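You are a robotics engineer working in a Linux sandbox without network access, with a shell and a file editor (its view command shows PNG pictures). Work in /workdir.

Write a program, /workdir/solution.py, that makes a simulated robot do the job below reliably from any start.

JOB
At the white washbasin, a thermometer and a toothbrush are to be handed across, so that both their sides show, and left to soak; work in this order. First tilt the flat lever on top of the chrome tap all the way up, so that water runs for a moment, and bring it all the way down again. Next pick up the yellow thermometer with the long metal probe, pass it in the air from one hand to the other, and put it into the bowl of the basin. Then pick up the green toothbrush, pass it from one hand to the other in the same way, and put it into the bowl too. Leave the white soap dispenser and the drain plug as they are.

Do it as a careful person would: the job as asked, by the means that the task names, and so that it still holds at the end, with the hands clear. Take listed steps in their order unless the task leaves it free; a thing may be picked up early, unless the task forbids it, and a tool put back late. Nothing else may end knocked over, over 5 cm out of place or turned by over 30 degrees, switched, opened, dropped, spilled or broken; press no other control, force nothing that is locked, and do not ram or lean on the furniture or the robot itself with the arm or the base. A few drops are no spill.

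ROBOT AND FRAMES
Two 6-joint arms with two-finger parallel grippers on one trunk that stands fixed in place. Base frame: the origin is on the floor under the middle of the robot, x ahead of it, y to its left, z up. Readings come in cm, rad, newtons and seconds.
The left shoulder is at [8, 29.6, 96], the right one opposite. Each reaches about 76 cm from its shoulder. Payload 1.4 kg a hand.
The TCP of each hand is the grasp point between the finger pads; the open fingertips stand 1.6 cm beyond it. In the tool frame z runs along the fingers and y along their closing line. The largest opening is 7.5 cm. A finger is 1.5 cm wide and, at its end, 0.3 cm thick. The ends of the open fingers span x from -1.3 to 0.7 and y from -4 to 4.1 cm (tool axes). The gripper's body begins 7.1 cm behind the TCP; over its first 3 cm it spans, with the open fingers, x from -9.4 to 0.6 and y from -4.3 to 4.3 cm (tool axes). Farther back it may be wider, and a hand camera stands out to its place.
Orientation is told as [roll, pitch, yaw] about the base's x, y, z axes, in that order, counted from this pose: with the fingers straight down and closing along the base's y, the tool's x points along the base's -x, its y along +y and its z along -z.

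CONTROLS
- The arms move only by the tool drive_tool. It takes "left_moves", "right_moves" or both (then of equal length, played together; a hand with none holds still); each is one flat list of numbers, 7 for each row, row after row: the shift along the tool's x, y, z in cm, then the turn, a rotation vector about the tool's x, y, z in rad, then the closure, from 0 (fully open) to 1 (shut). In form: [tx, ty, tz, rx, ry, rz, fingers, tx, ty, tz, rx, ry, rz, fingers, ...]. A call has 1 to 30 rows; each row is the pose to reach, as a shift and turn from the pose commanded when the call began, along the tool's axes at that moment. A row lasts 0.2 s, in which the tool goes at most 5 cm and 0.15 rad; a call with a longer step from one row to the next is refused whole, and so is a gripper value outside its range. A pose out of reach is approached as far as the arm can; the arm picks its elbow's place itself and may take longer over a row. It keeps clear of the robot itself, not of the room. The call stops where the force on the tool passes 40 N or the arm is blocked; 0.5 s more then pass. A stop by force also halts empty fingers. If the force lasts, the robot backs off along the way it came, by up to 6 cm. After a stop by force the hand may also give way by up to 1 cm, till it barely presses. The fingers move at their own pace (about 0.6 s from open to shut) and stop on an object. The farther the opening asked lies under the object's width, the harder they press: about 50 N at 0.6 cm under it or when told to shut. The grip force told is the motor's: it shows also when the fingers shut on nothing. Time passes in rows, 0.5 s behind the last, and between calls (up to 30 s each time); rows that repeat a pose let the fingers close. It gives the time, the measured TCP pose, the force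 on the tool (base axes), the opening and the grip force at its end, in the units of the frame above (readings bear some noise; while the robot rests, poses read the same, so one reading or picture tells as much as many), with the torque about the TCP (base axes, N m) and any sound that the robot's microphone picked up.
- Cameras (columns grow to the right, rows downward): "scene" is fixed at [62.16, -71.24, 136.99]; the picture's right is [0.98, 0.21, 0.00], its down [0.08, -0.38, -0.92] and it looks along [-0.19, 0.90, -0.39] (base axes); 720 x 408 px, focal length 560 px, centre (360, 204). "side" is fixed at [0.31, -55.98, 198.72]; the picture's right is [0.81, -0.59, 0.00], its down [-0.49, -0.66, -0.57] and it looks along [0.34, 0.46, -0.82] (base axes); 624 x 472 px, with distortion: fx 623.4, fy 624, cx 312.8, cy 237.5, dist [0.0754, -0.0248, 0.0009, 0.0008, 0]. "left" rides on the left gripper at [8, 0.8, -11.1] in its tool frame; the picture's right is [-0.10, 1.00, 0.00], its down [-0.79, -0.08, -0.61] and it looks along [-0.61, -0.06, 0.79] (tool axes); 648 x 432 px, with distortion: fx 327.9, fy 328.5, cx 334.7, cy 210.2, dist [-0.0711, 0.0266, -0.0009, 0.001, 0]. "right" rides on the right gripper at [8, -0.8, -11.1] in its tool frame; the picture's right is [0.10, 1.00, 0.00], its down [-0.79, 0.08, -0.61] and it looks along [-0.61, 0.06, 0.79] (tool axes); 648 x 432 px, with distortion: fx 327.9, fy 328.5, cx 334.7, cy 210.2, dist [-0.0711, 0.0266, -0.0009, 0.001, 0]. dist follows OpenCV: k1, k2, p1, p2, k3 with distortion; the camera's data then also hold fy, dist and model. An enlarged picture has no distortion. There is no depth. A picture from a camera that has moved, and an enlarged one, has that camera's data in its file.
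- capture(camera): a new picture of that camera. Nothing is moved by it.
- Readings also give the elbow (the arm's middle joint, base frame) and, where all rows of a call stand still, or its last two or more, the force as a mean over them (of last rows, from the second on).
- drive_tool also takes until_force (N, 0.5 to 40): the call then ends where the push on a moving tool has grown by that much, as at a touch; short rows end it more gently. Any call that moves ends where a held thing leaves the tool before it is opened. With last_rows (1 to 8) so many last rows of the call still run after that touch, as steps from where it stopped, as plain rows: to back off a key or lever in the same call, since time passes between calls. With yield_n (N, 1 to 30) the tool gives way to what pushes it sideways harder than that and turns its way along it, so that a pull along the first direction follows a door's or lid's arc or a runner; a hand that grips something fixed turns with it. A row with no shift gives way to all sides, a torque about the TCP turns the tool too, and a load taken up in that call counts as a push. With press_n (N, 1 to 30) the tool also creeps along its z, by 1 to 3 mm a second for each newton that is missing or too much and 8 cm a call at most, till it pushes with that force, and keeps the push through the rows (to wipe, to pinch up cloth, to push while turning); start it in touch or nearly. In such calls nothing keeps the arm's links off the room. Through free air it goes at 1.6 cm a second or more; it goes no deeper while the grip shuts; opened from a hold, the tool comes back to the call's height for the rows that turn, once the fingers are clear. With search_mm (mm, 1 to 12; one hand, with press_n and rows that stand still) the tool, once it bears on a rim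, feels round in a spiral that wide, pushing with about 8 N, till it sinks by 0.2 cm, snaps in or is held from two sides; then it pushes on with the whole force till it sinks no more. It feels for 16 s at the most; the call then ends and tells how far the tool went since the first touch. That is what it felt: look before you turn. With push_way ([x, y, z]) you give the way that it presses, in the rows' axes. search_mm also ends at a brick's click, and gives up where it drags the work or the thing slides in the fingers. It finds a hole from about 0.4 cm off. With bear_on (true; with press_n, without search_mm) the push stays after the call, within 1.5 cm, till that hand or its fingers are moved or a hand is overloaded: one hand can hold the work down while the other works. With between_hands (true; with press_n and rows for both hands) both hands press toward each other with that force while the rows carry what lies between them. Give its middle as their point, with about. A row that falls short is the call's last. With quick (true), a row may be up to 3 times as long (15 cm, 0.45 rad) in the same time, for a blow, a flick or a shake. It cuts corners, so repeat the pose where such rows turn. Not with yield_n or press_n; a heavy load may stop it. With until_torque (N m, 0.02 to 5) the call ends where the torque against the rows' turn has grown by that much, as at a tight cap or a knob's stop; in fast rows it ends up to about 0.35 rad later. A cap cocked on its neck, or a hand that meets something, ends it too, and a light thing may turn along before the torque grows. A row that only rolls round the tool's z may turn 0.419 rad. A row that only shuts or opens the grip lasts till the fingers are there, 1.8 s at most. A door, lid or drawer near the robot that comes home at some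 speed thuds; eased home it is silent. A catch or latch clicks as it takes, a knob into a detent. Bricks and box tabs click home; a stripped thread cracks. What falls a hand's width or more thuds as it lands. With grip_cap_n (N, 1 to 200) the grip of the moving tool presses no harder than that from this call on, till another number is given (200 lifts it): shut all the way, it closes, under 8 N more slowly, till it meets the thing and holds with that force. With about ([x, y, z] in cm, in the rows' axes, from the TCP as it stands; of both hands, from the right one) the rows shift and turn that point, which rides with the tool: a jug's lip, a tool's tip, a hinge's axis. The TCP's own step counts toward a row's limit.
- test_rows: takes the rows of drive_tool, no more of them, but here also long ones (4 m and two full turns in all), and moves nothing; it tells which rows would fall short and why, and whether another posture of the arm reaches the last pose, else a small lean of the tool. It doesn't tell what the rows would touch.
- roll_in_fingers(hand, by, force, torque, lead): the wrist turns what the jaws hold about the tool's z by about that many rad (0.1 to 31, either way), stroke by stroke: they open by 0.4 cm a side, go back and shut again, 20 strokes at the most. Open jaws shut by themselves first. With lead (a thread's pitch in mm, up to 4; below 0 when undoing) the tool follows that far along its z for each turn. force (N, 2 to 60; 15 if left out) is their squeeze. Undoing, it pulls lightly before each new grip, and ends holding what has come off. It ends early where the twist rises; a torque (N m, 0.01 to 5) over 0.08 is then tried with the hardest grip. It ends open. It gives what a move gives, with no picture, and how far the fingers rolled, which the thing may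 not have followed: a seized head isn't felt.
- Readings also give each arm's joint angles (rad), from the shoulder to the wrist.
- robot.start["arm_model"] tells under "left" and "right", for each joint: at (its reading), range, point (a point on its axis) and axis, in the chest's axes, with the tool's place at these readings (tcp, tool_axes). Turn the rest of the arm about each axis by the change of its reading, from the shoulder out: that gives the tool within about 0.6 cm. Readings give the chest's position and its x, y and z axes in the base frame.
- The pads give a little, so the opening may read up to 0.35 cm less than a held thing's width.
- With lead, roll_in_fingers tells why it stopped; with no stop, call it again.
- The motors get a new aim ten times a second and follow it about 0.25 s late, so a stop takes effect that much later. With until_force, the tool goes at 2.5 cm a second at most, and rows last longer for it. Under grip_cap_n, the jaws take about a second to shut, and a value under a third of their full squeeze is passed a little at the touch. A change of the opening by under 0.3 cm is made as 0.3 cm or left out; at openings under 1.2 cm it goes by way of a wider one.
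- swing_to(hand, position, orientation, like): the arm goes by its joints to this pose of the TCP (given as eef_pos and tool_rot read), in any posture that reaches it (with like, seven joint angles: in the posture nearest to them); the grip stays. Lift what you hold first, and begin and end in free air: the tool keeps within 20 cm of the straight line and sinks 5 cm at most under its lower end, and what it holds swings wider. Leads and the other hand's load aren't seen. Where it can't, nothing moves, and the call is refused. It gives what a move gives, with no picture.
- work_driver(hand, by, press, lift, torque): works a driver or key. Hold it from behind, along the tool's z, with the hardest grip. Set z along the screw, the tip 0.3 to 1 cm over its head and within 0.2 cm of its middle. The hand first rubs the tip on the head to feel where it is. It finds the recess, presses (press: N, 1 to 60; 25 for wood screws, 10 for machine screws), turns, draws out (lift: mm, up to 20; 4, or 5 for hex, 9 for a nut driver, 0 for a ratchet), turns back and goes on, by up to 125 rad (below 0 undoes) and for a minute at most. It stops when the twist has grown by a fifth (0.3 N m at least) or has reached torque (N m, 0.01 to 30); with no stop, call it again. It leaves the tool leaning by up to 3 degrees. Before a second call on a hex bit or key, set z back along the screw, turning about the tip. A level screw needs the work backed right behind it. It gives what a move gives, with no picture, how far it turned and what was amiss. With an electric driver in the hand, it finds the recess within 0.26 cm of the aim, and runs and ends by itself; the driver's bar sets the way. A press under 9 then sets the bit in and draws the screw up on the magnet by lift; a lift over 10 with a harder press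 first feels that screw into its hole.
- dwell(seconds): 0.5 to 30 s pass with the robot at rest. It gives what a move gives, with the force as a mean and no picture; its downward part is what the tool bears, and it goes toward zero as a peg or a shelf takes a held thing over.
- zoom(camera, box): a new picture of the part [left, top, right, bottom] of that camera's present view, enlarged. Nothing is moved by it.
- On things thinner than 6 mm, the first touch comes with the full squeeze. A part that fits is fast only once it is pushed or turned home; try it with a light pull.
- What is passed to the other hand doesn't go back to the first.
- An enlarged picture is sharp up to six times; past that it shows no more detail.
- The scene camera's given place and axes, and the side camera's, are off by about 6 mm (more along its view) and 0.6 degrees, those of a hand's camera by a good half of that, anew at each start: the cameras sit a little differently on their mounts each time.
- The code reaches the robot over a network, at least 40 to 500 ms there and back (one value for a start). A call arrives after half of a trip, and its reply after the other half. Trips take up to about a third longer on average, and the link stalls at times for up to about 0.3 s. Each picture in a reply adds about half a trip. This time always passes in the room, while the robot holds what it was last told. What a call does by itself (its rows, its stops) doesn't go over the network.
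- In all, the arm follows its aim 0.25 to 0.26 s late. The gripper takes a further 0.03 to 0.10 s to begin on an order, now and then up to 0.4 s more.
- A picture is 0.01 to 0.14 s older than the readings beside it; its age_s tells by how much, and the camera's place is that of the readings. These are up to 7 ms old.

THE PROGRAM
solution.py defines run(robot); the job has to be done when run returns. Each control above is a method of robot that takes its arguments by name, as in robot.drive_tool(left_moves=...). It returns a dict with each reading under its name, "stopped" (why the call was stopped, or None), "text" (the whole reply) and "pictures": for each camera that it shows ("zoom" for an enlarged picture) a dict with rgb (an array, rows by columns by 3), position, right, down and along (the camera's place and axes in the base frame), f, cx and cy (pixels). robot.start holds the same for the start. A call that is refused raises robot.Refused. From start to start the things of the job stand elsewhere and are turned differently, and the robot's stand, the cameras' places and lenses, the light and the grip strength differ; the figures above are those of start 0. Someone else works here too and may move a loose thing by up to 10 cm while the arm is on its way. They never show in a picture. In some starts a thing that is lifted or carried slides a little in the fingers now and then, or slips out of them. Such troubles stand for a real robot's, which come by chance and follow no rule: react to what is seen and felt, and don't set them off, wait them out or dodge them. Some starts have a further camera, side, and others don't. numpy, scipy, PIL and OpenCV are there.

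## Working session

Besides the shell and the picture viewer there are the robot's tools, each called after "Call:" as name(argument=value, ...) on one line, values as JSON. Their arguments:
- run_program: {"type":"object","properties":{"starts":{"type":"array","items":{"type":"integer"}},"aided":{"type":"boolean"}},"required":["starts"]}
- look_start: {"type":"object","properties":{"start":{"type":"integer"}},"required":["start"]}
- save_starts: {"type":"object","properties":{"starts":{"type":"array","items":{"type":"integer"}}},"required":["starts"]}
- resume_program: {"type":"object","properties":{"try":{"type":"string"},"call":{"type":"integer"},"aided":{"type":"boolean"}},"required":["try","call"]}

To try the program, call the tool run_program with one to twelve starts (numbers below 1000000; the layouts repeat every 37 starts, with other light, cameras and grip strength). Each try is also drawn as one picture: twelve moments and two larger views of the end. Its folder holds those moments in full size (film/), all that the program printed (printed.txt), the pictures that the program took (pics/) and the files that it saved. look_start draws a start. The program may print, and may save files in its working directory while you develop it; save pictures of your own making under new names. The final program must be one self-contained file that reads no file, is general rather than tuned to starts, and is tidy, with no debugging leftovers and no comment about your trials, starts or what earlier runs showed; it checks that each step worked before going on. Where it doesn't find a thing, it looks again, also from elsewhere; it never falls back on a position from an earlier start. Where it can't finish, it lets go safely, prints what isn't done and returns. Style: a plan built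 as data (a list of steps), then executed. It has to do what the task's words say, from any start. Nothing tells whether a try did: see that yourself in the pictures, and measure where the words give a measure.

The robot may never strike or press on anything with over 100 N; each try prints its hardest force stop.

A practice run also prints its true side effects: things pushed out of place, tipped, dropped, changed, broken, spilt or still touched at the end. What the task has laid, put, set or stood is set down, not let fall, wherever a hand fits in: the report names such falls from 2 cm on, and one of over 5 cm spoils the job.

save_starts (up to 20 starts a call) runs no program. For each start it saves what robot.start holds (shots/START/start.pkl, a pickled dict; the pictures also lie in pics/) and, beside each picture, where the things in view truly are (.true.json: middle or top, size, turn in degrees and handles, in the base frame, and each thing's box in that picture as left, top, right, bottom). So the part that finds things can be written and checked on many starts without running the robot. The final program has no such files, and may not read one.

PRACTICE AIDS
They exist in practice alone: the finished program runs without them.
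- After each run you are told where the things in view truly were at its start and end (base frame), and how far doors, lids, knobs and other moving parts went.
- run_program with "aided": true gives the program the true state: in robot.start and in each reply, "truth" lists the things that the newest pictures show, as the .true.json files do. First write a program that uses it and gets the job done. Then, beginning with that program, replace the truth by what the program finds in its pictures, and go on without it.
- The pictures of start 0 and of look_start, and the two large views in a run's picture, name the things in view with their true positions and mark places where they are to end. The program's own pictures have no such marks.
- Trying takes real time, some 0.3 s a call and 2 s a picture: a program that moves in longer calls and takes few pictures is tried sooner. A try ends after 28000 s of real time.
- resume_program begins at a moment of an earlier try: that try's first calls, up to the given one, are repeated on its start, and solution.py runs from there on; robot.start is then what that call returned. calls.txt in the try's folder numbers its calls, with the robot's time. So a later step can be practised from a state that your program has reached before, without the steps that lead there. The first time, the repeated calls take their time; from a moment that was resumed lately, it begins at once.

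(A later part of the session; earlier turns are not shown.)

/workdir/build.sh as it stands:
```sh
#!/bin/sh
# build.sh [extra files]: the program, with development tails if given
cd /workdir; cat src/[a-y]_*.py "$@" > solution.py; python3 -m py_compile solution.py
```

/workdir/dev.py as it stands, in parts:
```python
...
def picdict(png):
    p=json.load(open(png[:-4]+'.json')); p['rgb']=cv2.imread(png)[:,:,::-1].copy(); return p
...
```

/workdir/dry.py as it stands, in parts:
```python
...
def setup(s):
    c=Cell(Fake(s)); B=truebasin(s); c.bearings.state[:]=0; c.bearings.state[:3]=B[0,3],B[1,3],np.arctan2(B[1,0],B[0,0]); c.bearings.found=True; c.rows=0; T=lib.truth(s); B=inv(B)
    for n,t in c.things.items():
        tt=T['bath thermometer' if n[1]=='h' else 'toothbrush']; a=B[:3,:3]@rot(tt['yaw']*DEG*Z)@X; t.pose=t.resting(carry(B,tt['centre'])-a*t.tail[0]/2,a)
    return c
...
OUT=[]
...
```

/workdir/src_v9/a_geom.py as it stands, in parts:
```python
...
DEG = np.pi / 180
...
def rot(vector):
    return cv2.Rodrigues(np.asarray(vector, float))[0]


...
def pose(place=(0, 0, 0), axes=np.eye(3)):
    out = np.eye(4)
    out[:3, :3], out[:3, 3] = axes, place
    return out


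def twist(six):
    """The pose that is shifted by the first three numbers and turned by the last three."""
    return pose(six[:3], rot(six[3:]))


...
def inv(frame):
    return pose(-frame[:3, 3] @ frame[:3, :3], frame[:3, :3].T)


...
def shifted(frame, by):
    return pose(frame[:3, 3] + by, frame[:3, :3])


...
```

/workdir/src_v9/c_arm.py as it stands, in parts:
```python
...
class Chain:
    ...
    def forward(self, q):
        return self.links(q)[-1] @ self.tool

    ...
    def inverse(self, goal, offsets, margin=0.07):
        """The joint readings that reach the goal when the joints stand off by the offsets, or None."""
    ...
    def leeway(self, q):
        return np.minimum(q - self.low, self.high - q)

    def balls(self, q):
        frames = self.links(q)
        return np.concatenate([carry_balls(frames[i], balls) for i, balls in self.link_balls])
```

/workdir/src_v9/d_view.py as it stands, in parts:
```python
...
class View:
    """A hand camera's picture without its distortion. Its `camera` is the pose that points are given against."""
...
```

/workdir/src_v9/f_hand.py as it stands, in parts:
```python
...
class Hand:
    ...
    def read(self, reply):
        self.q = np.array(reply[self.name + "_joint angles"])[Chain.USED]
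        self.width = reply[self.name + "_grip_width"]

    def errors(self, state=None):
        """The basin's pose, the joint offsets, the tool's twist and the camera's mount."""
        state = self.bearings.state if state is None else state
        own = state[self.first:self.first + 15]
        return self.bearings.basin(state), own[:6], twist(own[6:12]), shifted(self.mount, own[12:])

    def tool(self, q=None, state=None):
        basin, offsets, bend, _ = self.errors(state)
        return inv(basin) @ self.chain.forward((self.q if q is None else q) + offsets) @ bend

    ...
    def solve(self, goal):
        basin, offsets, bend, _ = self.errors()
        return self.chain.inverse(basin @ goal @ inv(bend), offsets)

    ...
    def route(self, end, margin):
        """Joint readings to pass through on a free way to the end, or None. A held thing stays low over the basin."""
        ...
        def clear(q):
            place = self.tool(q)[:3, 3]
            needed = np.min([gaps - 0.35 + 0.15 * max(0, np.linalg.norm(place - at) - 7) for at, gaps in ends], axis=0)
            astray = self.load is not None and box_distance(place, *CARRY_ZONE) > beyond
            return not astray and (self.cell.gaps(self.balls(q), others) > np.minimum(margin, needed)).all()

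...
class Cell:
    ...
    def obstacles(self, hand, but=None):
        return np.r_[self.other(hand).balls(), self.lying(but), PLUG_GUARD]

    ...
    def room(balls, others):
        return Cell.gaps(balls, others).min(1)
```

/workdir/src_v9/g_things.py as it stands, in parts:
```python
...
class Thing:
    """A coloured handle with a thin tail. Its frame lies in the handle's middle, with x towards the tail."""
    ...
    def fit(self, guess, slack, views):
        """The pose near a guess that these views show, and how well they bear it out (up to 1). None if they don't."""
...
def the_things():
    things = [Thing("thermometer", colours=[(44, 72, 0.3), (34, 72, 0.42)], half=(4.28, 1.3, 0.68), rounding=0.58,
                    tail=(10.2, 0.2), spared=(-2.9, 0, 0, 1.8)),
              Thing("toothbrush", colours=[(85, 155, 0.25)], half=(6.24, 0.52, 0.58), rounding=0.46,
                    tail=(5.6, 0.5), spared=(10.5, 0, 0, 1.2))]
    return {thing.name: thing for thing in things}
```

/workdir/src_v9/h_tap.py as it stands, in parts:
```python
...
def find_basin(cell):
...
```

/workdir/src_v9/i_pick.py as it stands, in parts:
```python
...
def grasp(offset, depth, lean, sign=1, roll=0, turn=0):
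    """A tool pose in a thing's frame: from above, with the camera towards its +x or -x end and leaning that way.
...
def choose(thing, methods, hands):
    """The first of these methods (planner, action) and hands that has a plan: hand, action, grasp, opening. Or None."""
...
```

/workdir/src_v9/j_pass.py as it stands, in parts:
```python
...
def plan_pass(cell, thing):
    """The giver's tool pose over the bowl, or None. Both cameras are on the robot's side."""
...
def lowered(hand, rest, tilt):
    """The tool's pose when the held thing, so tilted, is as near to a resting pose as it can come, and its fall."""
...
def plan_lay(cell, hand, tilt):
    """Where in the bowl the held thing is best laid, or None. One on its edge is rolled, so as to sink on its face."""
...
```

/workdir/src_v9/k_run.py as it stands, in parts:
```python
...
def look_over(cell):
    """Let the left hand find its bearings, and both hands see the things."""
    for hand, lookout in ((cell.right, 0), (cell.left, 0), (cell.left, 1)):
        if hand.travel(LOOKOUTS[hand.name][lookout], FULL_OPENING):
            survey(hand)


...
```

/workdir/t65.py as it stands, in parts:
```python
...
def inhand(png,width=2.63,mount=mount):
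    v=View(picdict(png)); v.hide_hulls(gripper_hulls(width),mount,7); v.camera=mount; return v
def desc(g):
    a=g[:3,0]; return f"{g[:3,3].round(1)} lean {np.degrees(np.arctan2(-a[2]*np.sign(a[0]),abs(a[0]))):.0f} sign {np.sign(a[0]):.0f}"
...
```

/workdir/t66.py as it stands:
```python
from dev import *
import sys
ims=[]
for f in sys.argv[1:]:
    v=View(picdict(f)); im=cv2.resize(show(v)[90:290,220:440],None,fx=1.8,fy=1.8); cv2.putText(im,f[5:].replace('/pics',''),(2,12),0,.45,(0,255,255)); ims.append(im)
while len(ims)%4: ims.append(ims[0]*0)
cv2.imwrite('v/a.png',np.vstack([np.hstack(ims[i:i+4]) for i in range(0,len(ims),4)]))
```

View /workdir/v/a.png

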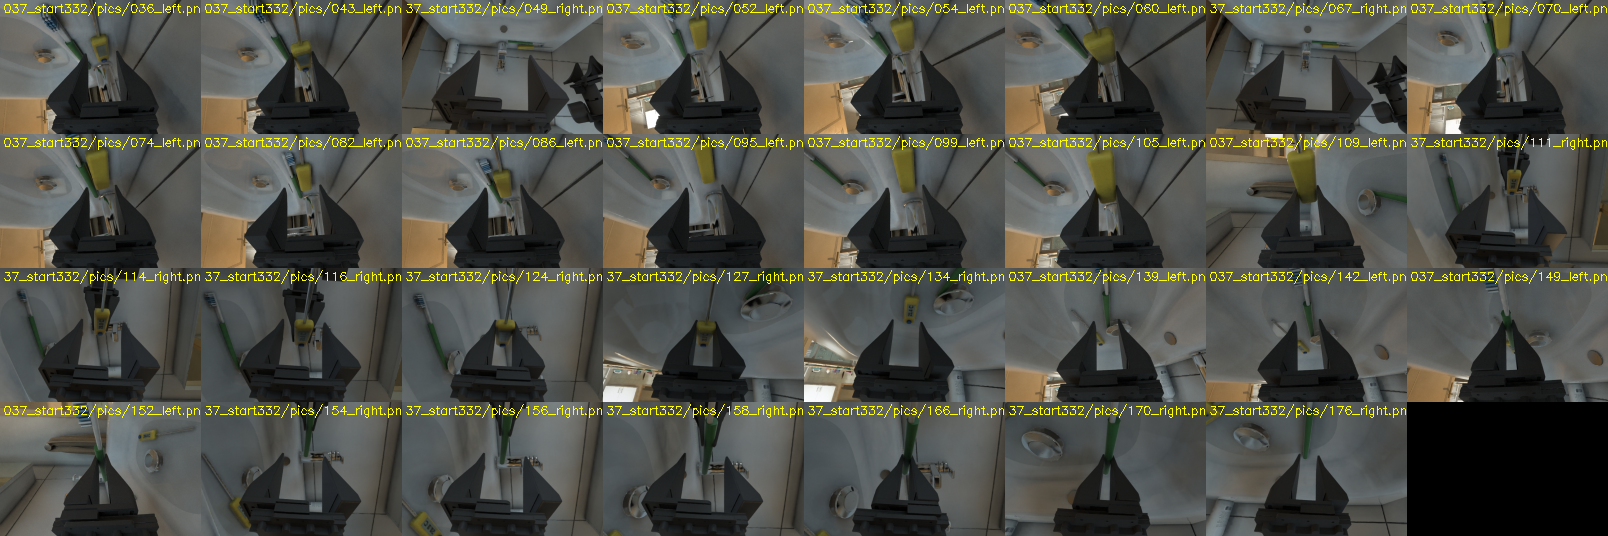

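View /workdir/v/b.png

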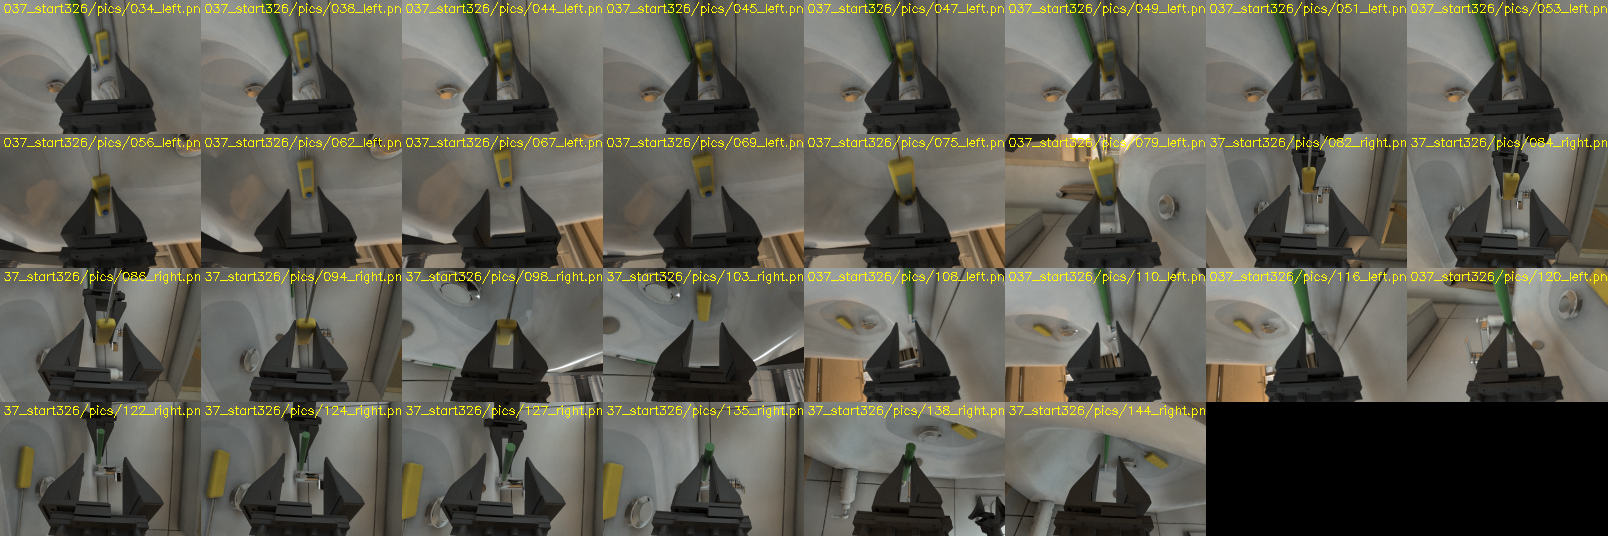

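```bash
cd /workdir
sed -n 30,44p runs/037_start326/calls.txt | awk '{printf "%s:%s:%s ", $1,$2,substr($4,1,1)}'; echo; sed -n 55,80p runs/037_start332/calls.txt | awk '{printf "%s:%s:%s ", $1,$2,substr($4,1,1)}'; echo; cat dry.py | head -50; sed -n '/^LOOKOUTS/,/^def look_for/p' src/h_tap.py src/g_things.py src/i_pick.py src/e_locate.py | head -40; P=runs/037_start332/pics; python3 t66.py runs/037_start326/pics/044_left.png runs/037_start326/pics/053_left.png $P/074_left.png $P/086_left.png
```

```text
30:81.7:d 31:83.1:d 32:84.4:d 33:84.6:c 34:91.3:c 35:97.9:c 36:104.0:c 37:111.3:c 38:112.3:c 39:125.4:d 40:125.6:c 41:127.6:d 42:129.6:d 43:131.4:d 44:133.3:d 
55:138.4:d 56:138.6:c 57:142.1:d 58:143.5:d 59:145.1:d 60:148.8:d 61:150.4:d 62:150.6:c 63:153.1:d 64:154.2:d 65:155.2:d 66:155.3:c 67:158.5:d 68:160.1:d 69:161.5:d 70:163.3:d 71:165.2:d 72:168.6:d 73:168.8:c 74:172.2:d 75:173.2:d 76:174.3:d 77:174.4:c 78:177.6:d 79:179.0:d 80:181.0:d 
exec(open("/workdir/dev.py").read())
import sys
class Fake:
    class Refused(Exception): pass
    def __init__(s,n): s.start=pickle.load(open(f'shots/{n}/start.pkl','rb'))
def drive(self,path,opening=None,push=None,rest=1):
    self.q=self.aim=list(path)[-1]; self.cell.rows+=len(list(path))
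    if opening is not None: self.opening=opening; self.width=opening if opening>getattr(self.cell,'w',0)-0.6 else self.cell.w
    return True
Hand.drive=drive
def survey(hand,view=None): return list(hand.cell.things.values())
def check_grip(hand,at_basin=True): return True
Hand.look=lambda self,at_basin=True:None
Thing.fit=lambda self,g,s,v:(g,1)
Cell.call=lambda *a,**k:None
def setup(s):
    c=Cell(Fake(s)); B=truebasin(s); c.bearings.state[:]=0; c.bearings.state[:3]=B[0,3],B[1,3],np.arctan2(B[1,0],B[0,0]); c.bearings.found=True; c.rows=0; T=lib.truth(s); B=inv(B)
    for n,t in c.things.items():
        tt=T['bath thermometer' if n[1]=='h' else 'toothbrush']; a=B[:3,:3]@rot(tt['yaw']*DEG*Z)@X; t.pose=t.resting(carry(B,tt['centre'])-a*t.tail[0]/2,a)
    return c
def desc(g): return f'off {g[0,3]:4.1f} sg {np.sign(g[0,0]):+.0f} lean {np.arcsin(abs(g[0,2]))/DEG:.0f} roll {np.arcsin(g[2,1])/DEG:3.0f} turn {np.arcsin(g[0,1])/DEG:.0f}'
OUT=[]
def spy(n,f):
    old=globals()[n]
    def g(*a):
        t0=time.time(); r=old(*a); OUT.append(f'{n[5:]} {time.time()-t0:.1f}s '+('None' if r is None else f(r,*a))); return r
    globals()[n]=g
spy('plan_pick',lambda r,c,t,h:f'{h.name[0]} {t.pose[:2,3].round(1)} {desc(r[0])} w{r[1]}')
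spy('plan_drag',lambda r,c,t,h:f'{h.name[0]} {desc(r[0])} y{r[0][1,3]:.1f}')
spy('plan_pass',lambda r,c,t:f'{r[:3,3].round()}')
spy('plan_lay',lambda r,c,h,t:f'{carry(r,h.load.tail[0]/2*X).round(1)} {np.arctan2(r[1,0],r[0,0])/DEG:.0f} r{np.arcsin(r[2,1])/DEG:.0f} t{t} f{lowered(h,r,t)[1]:.1f}')
_t=Hand.travel
def travel(self,goal,*a,**k):
    r=_t(self,goal,*a,**k)
    if not r: OUT.append(f'FAIL {self.name} {goal[:3,3].round()} ik={self.solve(goal) is not None}')
    return r
Hand.travel=travel
def job(c,names=None):
    for n in names or c.things:
        c.w=2*c.things[n].half[1]
        try: pick_up(c,n); pass_across(c,n); lay_in_bowl(c,n)
        except Setback as e: OUT.append('STUCK '+str(e))
        print('   ',' | '.join(OUT)); OUT.clear()
if __name__=='__main__':
  for s in map(int,sys.argv[1:]):
    c=setup(s); print(s); find_basin(c); look_over(c); job(c,os.environ.get('N','').split()); stand_back(c)
LOOKOUTS = {  # a hand waits at its first one
    "right": [leaning([-33, 0, 106], 38), leaning([-30, 7, 102], 15, -10),
              leaning([-30, -3, 98], 20, 15), leaning([-38, 6, 106], 40, -20)],
    "left": [leaning([-9, 35, 96], 18, -90, 5), leaning([-5, 22, 96.5], 30, -90, 13),
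             leaning([-19, 24, 97], 22, -90), leaning([-30, 24, 98], 20, -90)]}


def survey(hand, view=None):
    """Look, and note where the things lie, leaving out their images in the chrome. Gives those that were seen."""
    view = view or hand.look()
    view.hide_hulls([TAP_MIRROR], view.camera, 3)
    lying = [thing for thing in hand.cell.things.values() if thing.holder is None]
    return [thing for thing in lying if hand.bearings.found and thing.spot(view)]


def stand_by(hand):
    """Take an empty hand out of the way."""
    goal = LOOKOUTS[hand.name][0]
    if apart(hand.tool(), goal)[0] < 3:
        return True
    return hand.travel(goal, FULL_OPENING) or hand.travel(shifted(goal, [-4, 0, -2]), FULL_OPENING)


def find_basin(cell):
    hand = cell.right
    hand.slide(shifted(hand.tool(), 8 * Z), step=3)
    for lookout in [LOOKOUTS["right"][i] for i in (0, 3, 1, 0)]:
        if hand.travel(lookout):
            survey(hand)
        if cell.bearings.found:
            return
    raise Setback("the basin wasn't found")


def look_for(cell, thing):
```

View /workdir/v/a.png

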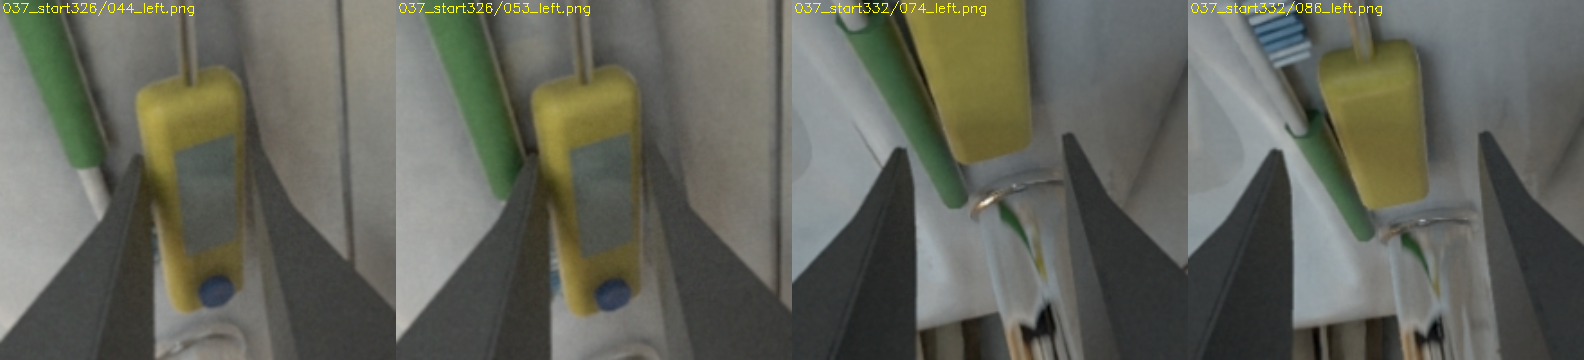

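```bash
cd /workdir; cat > t71.py <<'E'
"""t71: plan_pass for the grip of 037_start326, and for a table of grips"""
import t65
from t65 import *
png='runs/037_start326/pics/044_left.png'; th0=the_things()['thermometer']; fits=[]
for lean in (10,22):
  for roll in(-15,15):
    g=inv(grasp(.45*4.28,1.1,lean,1,0,0))@pose(axes=rot(roll*DEG*X)); f=th0.fit(g,Thing.IN_HAND,[inhand(png)])
    if f: fits.append(f[0]); print(round(f[1],2),t65.desc(f[0]),f[0][:3,0],f[0][:3,1])
src=open('dry.py').read().split("if __name__")[0]; exec(src)
c=setup(30); find_basin(c); look_over(c); th=c.things['thermometer']; OUT.clear()
hand,action,grip,op=choose(th,[(plan_pick,take_up)],[c.left]); print(OUT); OUT.clear()
c.left.load,th.holder,th.pose=th,c.left,None; c.left.width=2.6
for g in fits[:2]:
    th.grip=g; plan_pass(c,th); print(OUT); OUT.clear()
for off in (1.9,-1.9):
  for lean in (0,5,10,16,22):
    for depth in (1.1,):
        th.grip=inv(grasp(off,depth,lean,1)); plan_pass(c,th); print(off,lean,OUT); OUT.clear()
E
python3 t71.py
```

```text
0.86 [-1.8  0.1  1.8] lean 6 sign 1 [ 0.99  0.03 -0.11] [ 0.05 -0.98  0.19]
0.98 [-1.7  0.   1.7] lean 12 sign 1 [ 0.98  0.05 -0.21] [-0.03 -0.93 -0.37]
0.91 [-2.  0.  2.] lean 7 sign 1 [ 0.99  0.04 -0.13] [ 0.04 -1.    0.02]
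0.98 [-1.9  0.   1.9] lean 11 sign 1 [ 0.98  0.05 -0.2 ] [-0.03 -0.93 -0.36]
['pick 0.9s l [ 2.4 13.1] off -1.5 sg +1 lean 22 roll  17 turn 0 w3.8']
['pass 0.2s [-23.   9.  93.]']
['pass 0.2s [-24.   9.  93.]']
1.9 0 ['pass 0.3s [-21.   9.  95.]']
1.9 5 ['pass 0.2s [-24.   9.  93.]']
1.9 10 ['pass 0.2s [-24.   9.  93.]']
1.9 16 ['pass 0.2s [-24.   9.  93.]']
1.9 22 ['pass 0.2s [-24.   9.  93.]']
-1.9 0 ['pass 0.3s [-21.  11.  95.]']
-1.9 5 ['pass 0.3s [-21.  11.  95.]']
-1.9 10 ['pass 0.2s [-21.   7.  95.]']
-1.9 16 ['pass 0.3s [-21.   7.  95.]']
-1.9 22 ['pass 0.3s [-18.   7.  92.]']
```

```bash
cd /workdir; cat > t72.py <<'E'
"""t72: the route to the offer from the recorded pose in 037_start326"""
exec(open('t71.py').read().split("for g in fits[:2]")[0])
h=c.left; cam=View(picdict('runs/037_start326/pics/053_left.png')).camera
tool0=inv(h.errors()[0])@cam@inv(h.mount); th.grip=fits[1]
print('tool',tool0[:3,3],tool0[:3,2]); q0=h.solve(tool0); h.q=h.aim=q0
print('room',c.room(h.balls(),c.obstacles(h)),'leeway',h.chain.leeway(q0))
def attempt(n=4):
    for k in range(n):
        offer=plan_pass(c,th); e=h.solve(offer); t0=time.time(); r=[h.route(e,m) is not None for m in (2.0,1.2,0.6)]
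        print('  offer',offer[:3,3].round(),offer[:3,0].round(2),r,round(time.time()-t0,1),'room',c.room(h.balls(e),c.obstacles(h)))
        if any(r): return
        th.missed.append(offer)
if __name__=='__main__':
  rng=np.random.default_rng(1)
  for k in range(7):
    h.q=h.aim=h.solve(shifted(tool0,rng.normal(0,.5,3)*(k>0))); th.missed=[]; print(k,c.room(h.balls(),c.obstacles(h))); attempt()
E
python3 t72.py 2>&1 | tail -40
```

```text
0.86 [-1.8  0.1  1.8] lean 6 sign 1 [ 0.99  0.03 -0.11] [ 0.05 -0.98  0.19]
0.98 [-1.7  0.   1.7] lean 12 sign 1 [ 0.98  0.05 -0.21] [-0.03 -0.93 -0.37]
0.91 [-2.  0.  2.] lean 7 sign 1 [ 0.99  0.04 -0.13] [ 0.04 -1.    0.02]
0.98 [-1.9  0.   1.9] lean 11 sign 1 [ 0.98  0.05 -0.2 ] [-0.03 -0.93 -0.36]
['pick 0.8s l [ 2.4 13.1] off -1.5 sg +1 lean 22 roll  17 turn 0 w3.8']
tool [ 2.7  14.05 88.61] [ 0.28 -0.2  -0.94]
room [-0.17  0.55  5.12] leeway [2.64 0.92 0.24 0.32 1.35 1.42]
0 [-0.17  0.55  5.12]
  offer [-24.   9.  93.] [-0.83  0.49  0.25] [True, True, True] 10.5 room [6.33 3.43 6.03]
1 [0.48 0.78 4.65]
  offer [-24.   9.  93.] [-0.83  0.49  0.25] [True, True, True] 10.0 room [6.33 3.43 6.03]
2 [0.1  0.74 4.96]
  offer [-24.   9.  93.] [-0.83  0.49  0.25] [True, True, True] 9.8 room [6.33 3.43 6.03]
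3 [-0.31  0.83  5.39]
  offer [-24.   9.  93.] [-0.83  0.49  0.25] [True, True, True] 8.0 room [6.33 3.43 6.03]
4 [0.2  0.31 4.7 ]
  offer [-24.   9.  93.] [-0.83  0.49  0.25] [True, True, True] 9.1 room [6.33 3.43 6.03]
5 [-0.47  0.41  5.26]
  offer [-24.   9.  93.] [-0.83  0.49  0.25] [True, True, True] 8.2 room [6.33 3.43 6.03]
6 [0.22 0.56 4.81]
  offer [-24.   9.  93.] [-0.83  0.49  0.25] [True, True, True] 8.6 room [6.33 3.43 6.03]
```

```bash
cd /workdir; cat > t73.py <<'E'
"""t73: how often the route from such a start fails, and what helps"""
exec(open('t72.py').read().split("if __name__")[0])
rng=np.random.default_rng(int(sys.argv[1])); t00=time.time()
def way(goal):
    e=h.solve(goal); return None if e is None else (h.route(e,2.0) or h.route(e,1.2) or h.route(e,0.6))
while time.time()-t00<400:
    d=np.r_[rng.normal([-.6,0,1.2],.8),rng.normal(0,3*DEG,3)]; T=pose(tool0[:3,3]+d[:3],rot(d[3:])@tool0[:3,:3]); q=h.solve(T)
    if q is None: continue
    h.q=h.aim=q; th.missed=[]; room=c.room(h.balls(),c.obstacles(h))
    if room.min()<-.2: continue
    offer=plan_pass(c,th); t0=time.time(); ok=way(offer) is not None; s=f'{d[:3].round(1)} room {room[:2]} lee {h.chain.leeway(q).min():.2f} {ok} {time.time()-t0:.1f}s'
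    if not ok:
        th.missed=[offer]; s+=f' | other offer {way(plan_pass(c,th)) is not None}'; th.missed=[]
        for name,goal in (('station',pose([-16,10,91],T[:3,:3])),('lay',shifted(lowered(h,plan_lay(c,h,0),0)[0],8*Z))):
            h.q=q; w=way(goal); s+=f' | {name} {w is not None}'
            if w is not None: h.q=w[-1]; s+=f' then {way(offer) is not None}'
    print(s,flush=True)
E
(timeout 520 python3 t73.py 1 | tail -n +7 > v/o1.txt &  timeout 520 python3 t73.py 2 | tail -n +7 > v/o2.txt; wait); cat v/o1.txt v/o2.txt | wc -l; cat v/o1.txt v/o2.txt | grep -c "|"; cat v/o1.txt v/o2.txt | grep "|" | head -24
```

```text
186
0
```

```bash
cd /workdir; ./build.sh devtail.py; md5sum solution.py
```

```text
7aea80143e812e5acd86809b937f7ac9  solution.py
```

Call:
run_program(starts=[326], aided=true)

```text
start 326: the program ran to its end; ended at 249 s after 90 calls; force stops 0; side effects: none; picture: runs/038_start326/film.png
truly, at the start (base frame, cm): basin tap lever middle [65.4, 1.8, 100.6], turned to -0.0 degrees (shut 0.0, open 28.0); bath thermometer middle [56.0, 18.1, 86.3], turned 126.0 degrees; washbasin middle [55.2, -8.9, 79.8], turned 45.0 degrees; toothbrush middle [49.3, 15.0, 86.6], turned -53.0 degrees; toilet roll middle [38.9, 28.3, 67.7], turned 45.0 degrees; bath thermometer button middle [60.8, 11.7, 87.3], slid to -0.0 (shut 0.0, open 0.3); washstand upper drawer middle [46.8, -17.2, 67.9], slid to 0.0 (shut 0.0, open 26.0); flush plate small button middle [31.8, 43.7, 103.8], slid to -0.0 (shut 0.0, open 0.3); pop-up plug middle [55.5, -11.0, 77.7], slid to 0.0 (shut 0.0, open 1.4); flush plate large button middle [24.9, 50.5, 103.8], slid to -0.0 (shut 0.0, open 0.3); basin tap collar middle [66.6, 3.0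, 98.9], turned to -0.0 degrees (shut -45.0, open 45.0)
truly, at the end (base frame, cm): basin tap lever middle [65.4, 1.8, 100.6], turned to 0.0 degrees (shut 0.0, open 28.0); bath thermometer middle [50.0, -15.9, 76.8], turned 147.0 degrees; washbasin middle [55.2, -8.9, 79.8], turned 45.0 degrees; toothbrush middle [50.4, -6.4, 76.6], turned -4.0 degrees; flush plate small button middle [31.8, 43.7, 103.8], slid to -0.0 (shut 0.0, open 0.3); toilet roll middle [38.9, 28.3, 67.7], turned 45.0 degrees; flush plate large button middle [24.9, 50.5, 103.8], slid to -0.0 (shut 0.0, open 0.3); pop-up plug middle [55.5, -11.0, 77.6], slid to 0.01 (shut 0.0, open 1.4); bath thermometer button middle [56.8, -20.3, 76.2], slid to -0.0 (shut 0.0, open 0.3); basin tap collar middle [66.6, 3.0, 98.9], turned to -0.1 degrees (shut -45.0, open 45.0); washstand upper drawer middle [46.8, -17.2, 67.9], slid to 0.0 (shut 0.0, open 26.0); white hand soap dispenser pump middle [85.7, -13.0, 102.7], slid to -0.0 (shut 0.0, open 1.4); hand soap dispenser middle [84.8, -12.5, 92.9], turned 45.0 degrees
truly, parts that move: basin tap lever turns from 0 (shut) to 28 (open) degrees: -0 at the start, -0 to 28 on the way, 0 at the end; bath thermometer button slides from 0 (shut) to 3 (open) mm: -0 at the start, -0 to -0 on the way, -0 at the end; washstand upper drawer slides from 0 (shut) to 260 (open) mm: 0 at the start, 0 to 0 on the way, 0 at the end; flush plate small button slides from 0 (shut) to 3 (open) mm: -0 at the start, -0 to -0 on the way, -0 at the end; pop-up plug slides from 0 (shut) to 14 (open) mm: 0 at the start, 0 to 0.1 on the way, 0.1 at the end; flush plate large button slides from 0 (shut) to 3 (open) mm: -0 at the start, -0 to -0 on the way, -0 at the end; basin tap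 collar turns from -45 (shut) to 45 (open) degrees: -0 at the start, -0.1 to 0.3 on the way, -0.1 at the end; white hand soap dispenser pump slides from 0 (shut) to 14 (open) mm: -0 at the start, -0 to -0 on the way, -0 at the end
```

```bash
cd /workdir; cp final_v2.py solution.py; sed -n '/STEP pick_up thermo/,/STEP lay_in_bowl/p' runs/038_start326/dbg.txt | cut -c1-150 | grep -v "settle" | head -34
```

```text
STEP pick_up thermometer call 20 t 61.9
  plan_pick 1.3s ('[-1.5  0.3  1.6] x[ 0.93 -0.11 -0.36] z[-0.37 -0.27 -0.89]', np.float64(3.8))
  look 22 left 023 26 at [ 0.34 14.37 93.12] step [ 0.15 -0.44  0.1 ] [-0.1  0.1  0.2]
    spot thermometer [ 2.4 13.3 86.4] 82 v4.5  err [-0.04  0.16  0.09] yaw 1 tilt 2
    spot toothbrush [-3.7 23.7 86.3] -97 v5.9  err [-0.25  0.19 -0.31] yaw 1 tilt 1
  look 26 left 023 29 at [ 1.29 13.07 90.43] step [0.03 0.02 0.05] [ 0.  -0.   0.1]
    spot thermometer [ 2.4 13.3 86.4] 82 v5.5  err [-0.04  0.14  0.07] yaw 1 tilt 2
    spot toothbrush [-3.6 23.7 86.3] -97 v7.1  err [-0.22  0.19 -0.27] yaw 1 tilt 1
  close_in left True
  grip 29 left 1.9 -> 2.65 51.5 at [ 2.03 11.49 88.  ] moved [-0.02 -0.04  0.05] F [-0.3 -1.6  3.7]
  take_up left True
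  look 31 left 02 22 at [ 0.07 11.64 91.01] step [ 0.06  0.08 -0.  ] [-0.2 -0.  -0.1]
    fit hand 1.00 [-0.03  0.04 -0.06] [11.  1. -0.] err [-0.15  0.    0.11] yaw 1 tilt 2
STEP pass_across thermometer call 31 t 82.7
  plan_pass 0.4s [-20.6   7.   94.6] x[-0.92  0.35  0.19] z[-0.37 -0.93 -0.08]
  look 34 left 0467 29 at [-21.38   8.    94.39] step [ 1.09  0.15 -0.67] [1.3 1.8 1.3]
    fit hand 1.00 [0.18 0.05 0.14] [ 2. -1.  0.] err [0.1  0.11 0.28] yaw -0 tilt 104
  look 36 right 2367 36 at [-32.19   7.4   95.68] step [-0.17 -0.06 -0.09] [0.8 0.8 0. ]
    fit offer 0.98 [ 0.11 -0.47 -0.57] [-0.  0. -2.] err [-0.44 -0.26 -0.07] yaw 0 tilt 104
  look 38 right  0 at [-29.4    8.21  95.31] step [0. 0. 0.] [0. 0. 0.]
    fit offer 0.91 [-0.25 -0.34 -0.26] [ 0. -1. -1.] err [ 0.15 -0.17 -0.1 ] yaw -1 tilt 104
  look 40 right  0 at [-25.47   9.38  94.87] step [-0.01 -0.    0.02] [ 0.  0. -0.]
    fit offer 0.95 [-1.27 -0.13  0.49] [ 1. -2. -1.] err [ 1.41 -0.34 -0.23] yaw -2 tilt 104
  grip 41 right 1.9 -> 2.77 45.6 at [-25.41   9.27  94.76] moved [ 0.06 -0.11 -0.11] F [-2.8  0.6  1.7]
  grip 42 left 5.3 -> 5.23 0.0 at [-21.33   8.06  94.42] moved [-0.05  0.04  0.  ] F [-0.3  0.8  1.1]
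  grip 44 right 0 -> 2.77 45.8 at [-25.39   9.36  94.39] moved [ 0.  -0.  -0.3] F [-2.1  0.3  1.9]
STEP lay_in_bowl thermometer call 44 t 117.8
```

Call:
save_starts(starts=[326])

```text
shots/326: start.pkl, pics/000_scene.true.json, pics/000_right.true.json, pics/000_left.true.json, pics/000_side.true.json
```

```bash
cd /workdir; cat > t74.py <<'E'
"""t74: 037_start326 at its stuck moment, with the calibration of the rerun"""
import t65
from t65 import *
LOG,V=pickle.load(open('runs/038_start326/dev.pkl','rb')); d=[d for d in V if d['call']==31][0]
exec(open('dry.py').read().split("if __name__")[0])
c=setup(326); h=c.left; th=c.things['thermometer']; c.right.read(LOG[30][2]); h.read(LOG[30][2]); c.bearings.state=LOG[30][3].copy()
fs=sorted(glob.glob('runs/038_start326/pics/*_left.png')); ref=View(picdict(fs[5])).camera
print('check',fs[5],(ref@inv(h.mount))[:3,3],h.chain.forward(h.q)[:3,3],h.tool()[:3,3]); shift=h.chain.forward(h.q)[:3,3]-(ref@inv(h.mount))[:3,3]
for n in ('034','038','044','045','053'):
    cam=View(picdict(f'runs/037_start326/pics/{n}_left.png')).camera; q0=h.chain.inverse(shifted(cam@inv(h.mount),shift),np.zeros(6),0); print(n,h.tool(q0)[:3,3],h.tool(q0)[:3,2],h.chain.leeway(q0).min().round(2))
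f=the_things()['thermometer'].fit(inv(grasp(.45*4.28,1.1,10,1))@pose(axes=rot(15*DEG*X)),Thing.IN_HAND,[inhand('runs/037_start326/pics/044_left.png',mount=d['mount'])])
h.q=h.aim=q0; h.load,th.holder,th.pose,th.grip=th,h,None,f[0]; print(f[1],t65.desc(f[0]),'room',c.room(h.balls(),c.obstacles(h)))
def way(goal):
    e=h.solve(goal); return None if e is None else (h.route(e,2.0) or h.route(e,1.2) or h.route(e,0.6))
rng=np.random.default_rng(0); T0=h.tool(); t00=time.time()
while time.time()-t00<330:
    th.missed=[]; offer=plan_pass(c,th); t0=time.time(); q=h.q; ok=offer is not None and way(offer) is not None; s=f'{h.tool()[:3,3].round(1)} {c.room(h.balls(),c.obstacles(h))[:2]} {OUT[-1]} {ok} {time.time()-t0:.1f}s'
    if not ok and offer is not None:
        th.missed=[offer]; s+=f' | other offer {way(plan_pass(c,th)) is not None}'; th.missed=[]
        for name,goal in (('station',pose([-16,10,91],h.tool()[:3,:3])),('lay',shifted(lowered(h,plan_lay(c,h,0),0)[0],8*Z))):
            h.q=q; w=way(goal); s+=f' | {name} {w is not None}'
            if w is not None: h.q=w[-1]; s+=f' then {way(offer) is not None}'
    print(s,flush=True); q=h.solve(T0@twist(rng.normal(0,[.3,.3,.3,.015,.015,.015]))); h.q=h.aim=q0 if q is None else q
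E
timeout 550 python3 t74.py > v/o1.txt 2>&1; head -9 v/o1.txt; wc -l v/o1.txt; grep -c "False" v/o1.txt; grep False v/o1.txt | head -12
```

```text
Traceback (most recent call last):
  File "/workdir/t74.py", line 6, in <module>
    c=setup(326); h=c.left; th=c.things['thermometer']; c.right.read(LOG[30][2]); h.read(LOG[30][2]); c.bearings.state=LOG[30][3].copy()
                                                        ~~~~~~~~~~~~^^^^^^^^^^^^
  File "/workdir/src/f_hand.py", line 102, in read
    self.q = np.array(reply[self.name + "_joint angles"])[Chain.USED]
                      ~~~~~^^^^^^^^^^^^^^^^^^^^^^^^^^^^^
KeyError: 'right_joint angles'
8 v/o1.txt
0
```

```bash
cd /workdir; sed -i 's/read(LOG\[30\]/read(LOG[29]/g' t74.py; timeout 550 python3 t74.py > v/o1.txt 2>&1; head -10 v/o1.txt; wc -l v/o1.txt; grep -c "False" v/o1.txt; grep False v/o1.txt | head -12
```

```text
check runs/038_start326/pics/042_left.png [59.  11.4 90.6] [58.94 11.51 90.5 ] [-0.02 11.59 91.01]
034 [ 0.51 16.92 93.13] [ 0.31 -0.21 -0.93] 0.29
038 [ 1.37 15.83 91.06] [ 0.32 -0.24 -0.92] 0.38
044 [ 1.81 15.28 86.95] [ 0.28 -0.18 -0.94] 0.18
045 [ 2.28 14.11 88.99] [ 0.31 -0.24 -0.92] 0.2
053 [ 2.25 14.14 88.96] [ 0.31 -0.24 -0.92] 0.19
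1 [-1.9  0.   1.4] lean 10 sign 1 room [1.11 1.11 4.85]
[ 2.2 14.1 89. ] [1.11 1.11] pass 0.5s [-21.   9.  95.] True 4.0s
[ 2.3 14.1 88.8] [0.98 0.91] pass 0.6s [-21.   9.  95.] True 5.3s
[ 2.5 14.5 89.2] [0.8  1.31] pass 0.5s [-21.   9.  95.] True 3.3s
70 v/o1.txt
0
```

```bash
cd /workdir && md5sum solution.py final_v2.py && wc -l solution.py && python3 -c "import ast;ast.parse(open('solution.py').read());print('ok')" && grep -n "open(\|truth\|dbg\|pickle" solution.py | head; ls runs | tail -5
```

```text
6b71103be94d0f37559b1458e7f00f9e  solution.py
6b71103be94d0f37559b1458e7f00f9e  final_v2.py
1736 solution.py
ok
037_start332
037_start333
037_start334
037_start335
038_start326
```

```bash
cd /workdir && grep -n "^def \|^class \|^    def " solution.py | head -250
```

```text
25:def unit(v):
30:def rot(vector):
34:def rotvec(matrix):
38:def pose(place=(0, 0, 0), axes=np.eye(3)):
44:def twist(six):
49:def untwist(frame):
53:def inv(frame):
57:def carry(frame, points):
61:def shifted(frame, by):
65:def backed(tool, by):
70:def axes_from(z, x):
77:def angle_about(axis, a, b):
82:def between(a, b, share):
87:def apart(a, b):
92:def box_distance(points, low, high):
97:def post_distance(points, x, y, radius, top):
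102:def rod(start, end, radius, count):
107:def carry_balls(frame, balls):
111:def ball_gaps(a, b):
116:def lack(gaps, wanted):
144:def bowl_radius(points):
149:def surface_height(points):
153:def basin_distance(points):
160:def room_distance(points):
178:def camera_ball(side, behind=0.0):
183:def finger_points(opening, sign):
189:def finger_gap(tool, other):
197:def gripper_hulls(opening):
203:def gripper_balls(opening, side):
211:class Chain:
216:    def __init__(self, model, chest):
232:    def links(self, q):
240:    def forward(self, q):
243:    def jacobian(self, q):
251:    def rough(self, goal):
272:    def inverse(self, goal, offsets, margin=0.07):
285:    def leeway(self, q):
288:    def balls(self, q):
297:class View:
300:    def __init__(self, picture):
311:    def tints(self):
320:    def edges(self):
327:    def pixels(self, points, camera=None):
331:    def rays(self, pixels):
337:    def on_level(self, pixels, height):
341:    def shows(self, pixels, border=3):
346:    def hide_hulls(self, hulls, camera, margin):
354:def sample(image, pixels, order=1):
359:def blur(image, sigma):
363:def dark_lines(view):
379:    def members(point, normal, width):
401:def match_outline(field, pixels, ways):
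415:def peaks(score, count, least):
426:def fingertips(view, expected, inner):
448:class Rings:
451:    def __init__(self, place, axis, circles, least, sureness):
455:    def outline(self, view, camera):
468:    def find(self, view, camera, scales):
477:    def merit(self, view, camera, seen):
480:    def miss(self, view, camera, seen):
483:    def noise(self, view, camera, seen):
487:class Seam:
490:    def __init__(self, start, end, sureness):
493:    def find(self, view, camera, scales):
498:    def merit(self, view, camera, seen):
507:    def miss(self, view, camera, seen):
510:    def noise(self, view, camera, seen):
529:def slopes(function, count, step=1e-4):
535:def pair_misses(view, camera, pairs):
539:def pair_up(view, guess, spread, sightings):
546:    def misses(six, pairs):
549:    def settle(six, pairs):
576:def match_landmarks(view, guess, spread):
590:class Setback(Exception):
594:def connect(start, end, free, stray):
616:def straighten(way, free):
627:class Bearings:
636:    def __init__(self):
642:    def basin(state):
645:    def learn(self, misses, gate=np.inf):
659:    def loosen(self, first, by):
665:class Hand:
671:    def __init__(self, cell, name):
682:    def read(self, reply):
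686:    def errors(self, state=None):
692:    def tool(self, q=None, state=None):
696:    def camera(self, state=None):
699:    def awkwardness(self, q):
703:    def solve(self, goal):
707:    def balls(self, q=None, opening=None):
714:    def links(self, q):
720:    def strain(self, q, force):
724:    def drive(self, path, opening=None, push=None, rest=1):
756:    def feel_load(self):
760:    def hold(self, thing, frame):
767:    def release(self):
772:    def rows(self, start, end, step, turn=0.1):
780:    def slide(self, goal, step=1.5, **options):
790:    def settle(self, goal, within=0.2, tries=3, **options):
806:    def set_opening(self, opening, **options):
809:    def route(self, end, margin):
828:    def travel(self, goal, opening=None, margin=2.0, step=3.0):
847:    def look(self, at_basin=True):
859:    def find_landmarks(self, view):
870:    def find_fingers(self, view):
879:class Cell:
882:    def __init__(self, robot):
886:    def call(self, control, **arguments):
893:    def other(self, hand):
896:    def lying(self, but=None):
901:    def obstacles(self, hand, but=None):
905:    def gaps(balls, others):
911:    def room(balls, others):
917:class Thing:
926:    def __init__(self, name, colours, half, rounding, tail, spared):
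937:    def on_edge(self):
940:    def tip(self):
944:    def balls(self, frame):
951:    def resting(self, middle, way):
961:    def outlines(self, view):
975:    def grazing(self, frame, view, pixels):
983:    def sight(self, view, frame, within):
995:    def fit(self, guess, slack, views):
1022:    def tail_vote(self, view, frame):
1035:    def blue_vote(self, view, frame):
1043:    def oriented(self, frame, vote):
1049:    def fit_lying(self, middle, way, view):
1053:    def search(self, view):
1064:    def best_fit(self, view):
1071:    def spot(self, view):
1095:def depth_inside(hull, pixels):
1099:def on_basin(view, pixels, lift):
1107:def the_things():
1117:def leaning(place, pitch, turn=0.0, roll=0.0):
1130:def survey(hand, view=None):
1138:def stand_by(hand):
1146:def find_basin(cell):
1157:def look_for(cell, thing):
1173:def fork_pose(angle, way=0):
1178:def lever_angle(hand, way):
1189:def fork_lever(cell):
1201:def swing_lever(cell, direction):
1220:def let_run(cell, seconds):
1224:def leave_lever(cell):
1231:def grasp(offset, depth, lean, sign=1, roll=0, turn=0):
1240:def landed(tool, balls):
1246:def crowding(hand, tool, opening, others):
1258:def shallowness(thing, tool, opening):
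1264:def arm_cost(hand, tools, others, least=0.8):
1275:def missed_before(thing, tool):
1280:def cheapest(options, further_cost):
1292:def in_bowl(thing):
1296:def best_grasp(hand, thing, options):
1303:def plan_pick(cell, thing, hand):
1321:def handle_room(thing, by=0.0):
1327:def way_out(thing):
1333:def plan_drag(cell, thing, hand):
1348:def close_in(hand, thing, grip, opening):
1367:def draw_out(hand):
1380:def lift(hand):
1384:    def cost(by):
1392:def pinch(hand, thing, **options):
1405:def take_up(hand, thing, grip):
1418:def drag(hand, thing, grip):
1434:def seat(grip):
1440:def check_grip(hand):
1455:def choose(thing, methods, hands):
1465:def pick_up(cell, name):
1505:def second_grasp(thing, lean):
1507:    def cost(tool):
1515:def reach_cost(taker, tool, least):
1519:def plan_pass(cell, thing):
1538:def reach_across(giver, taker):
1557:def pass_across(cell, name):
1585:def touching_down(hand, tool):
1592:def lowered(hand, rest, tilt):
1601:def plan_lay(cell, hand, tilt):
1622:def let_go(hand, rest):
1632:def bring_down(hand, rest, tilt):
1648:def lay_in_bowl(cell, name):
1669:def set_down(cell, name):
1679:def look_over(cell):
1686:def stand_back(cell):
1708:def troubles(robot):
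1713:def make_safe(cell):
1723:def run(robot):
```

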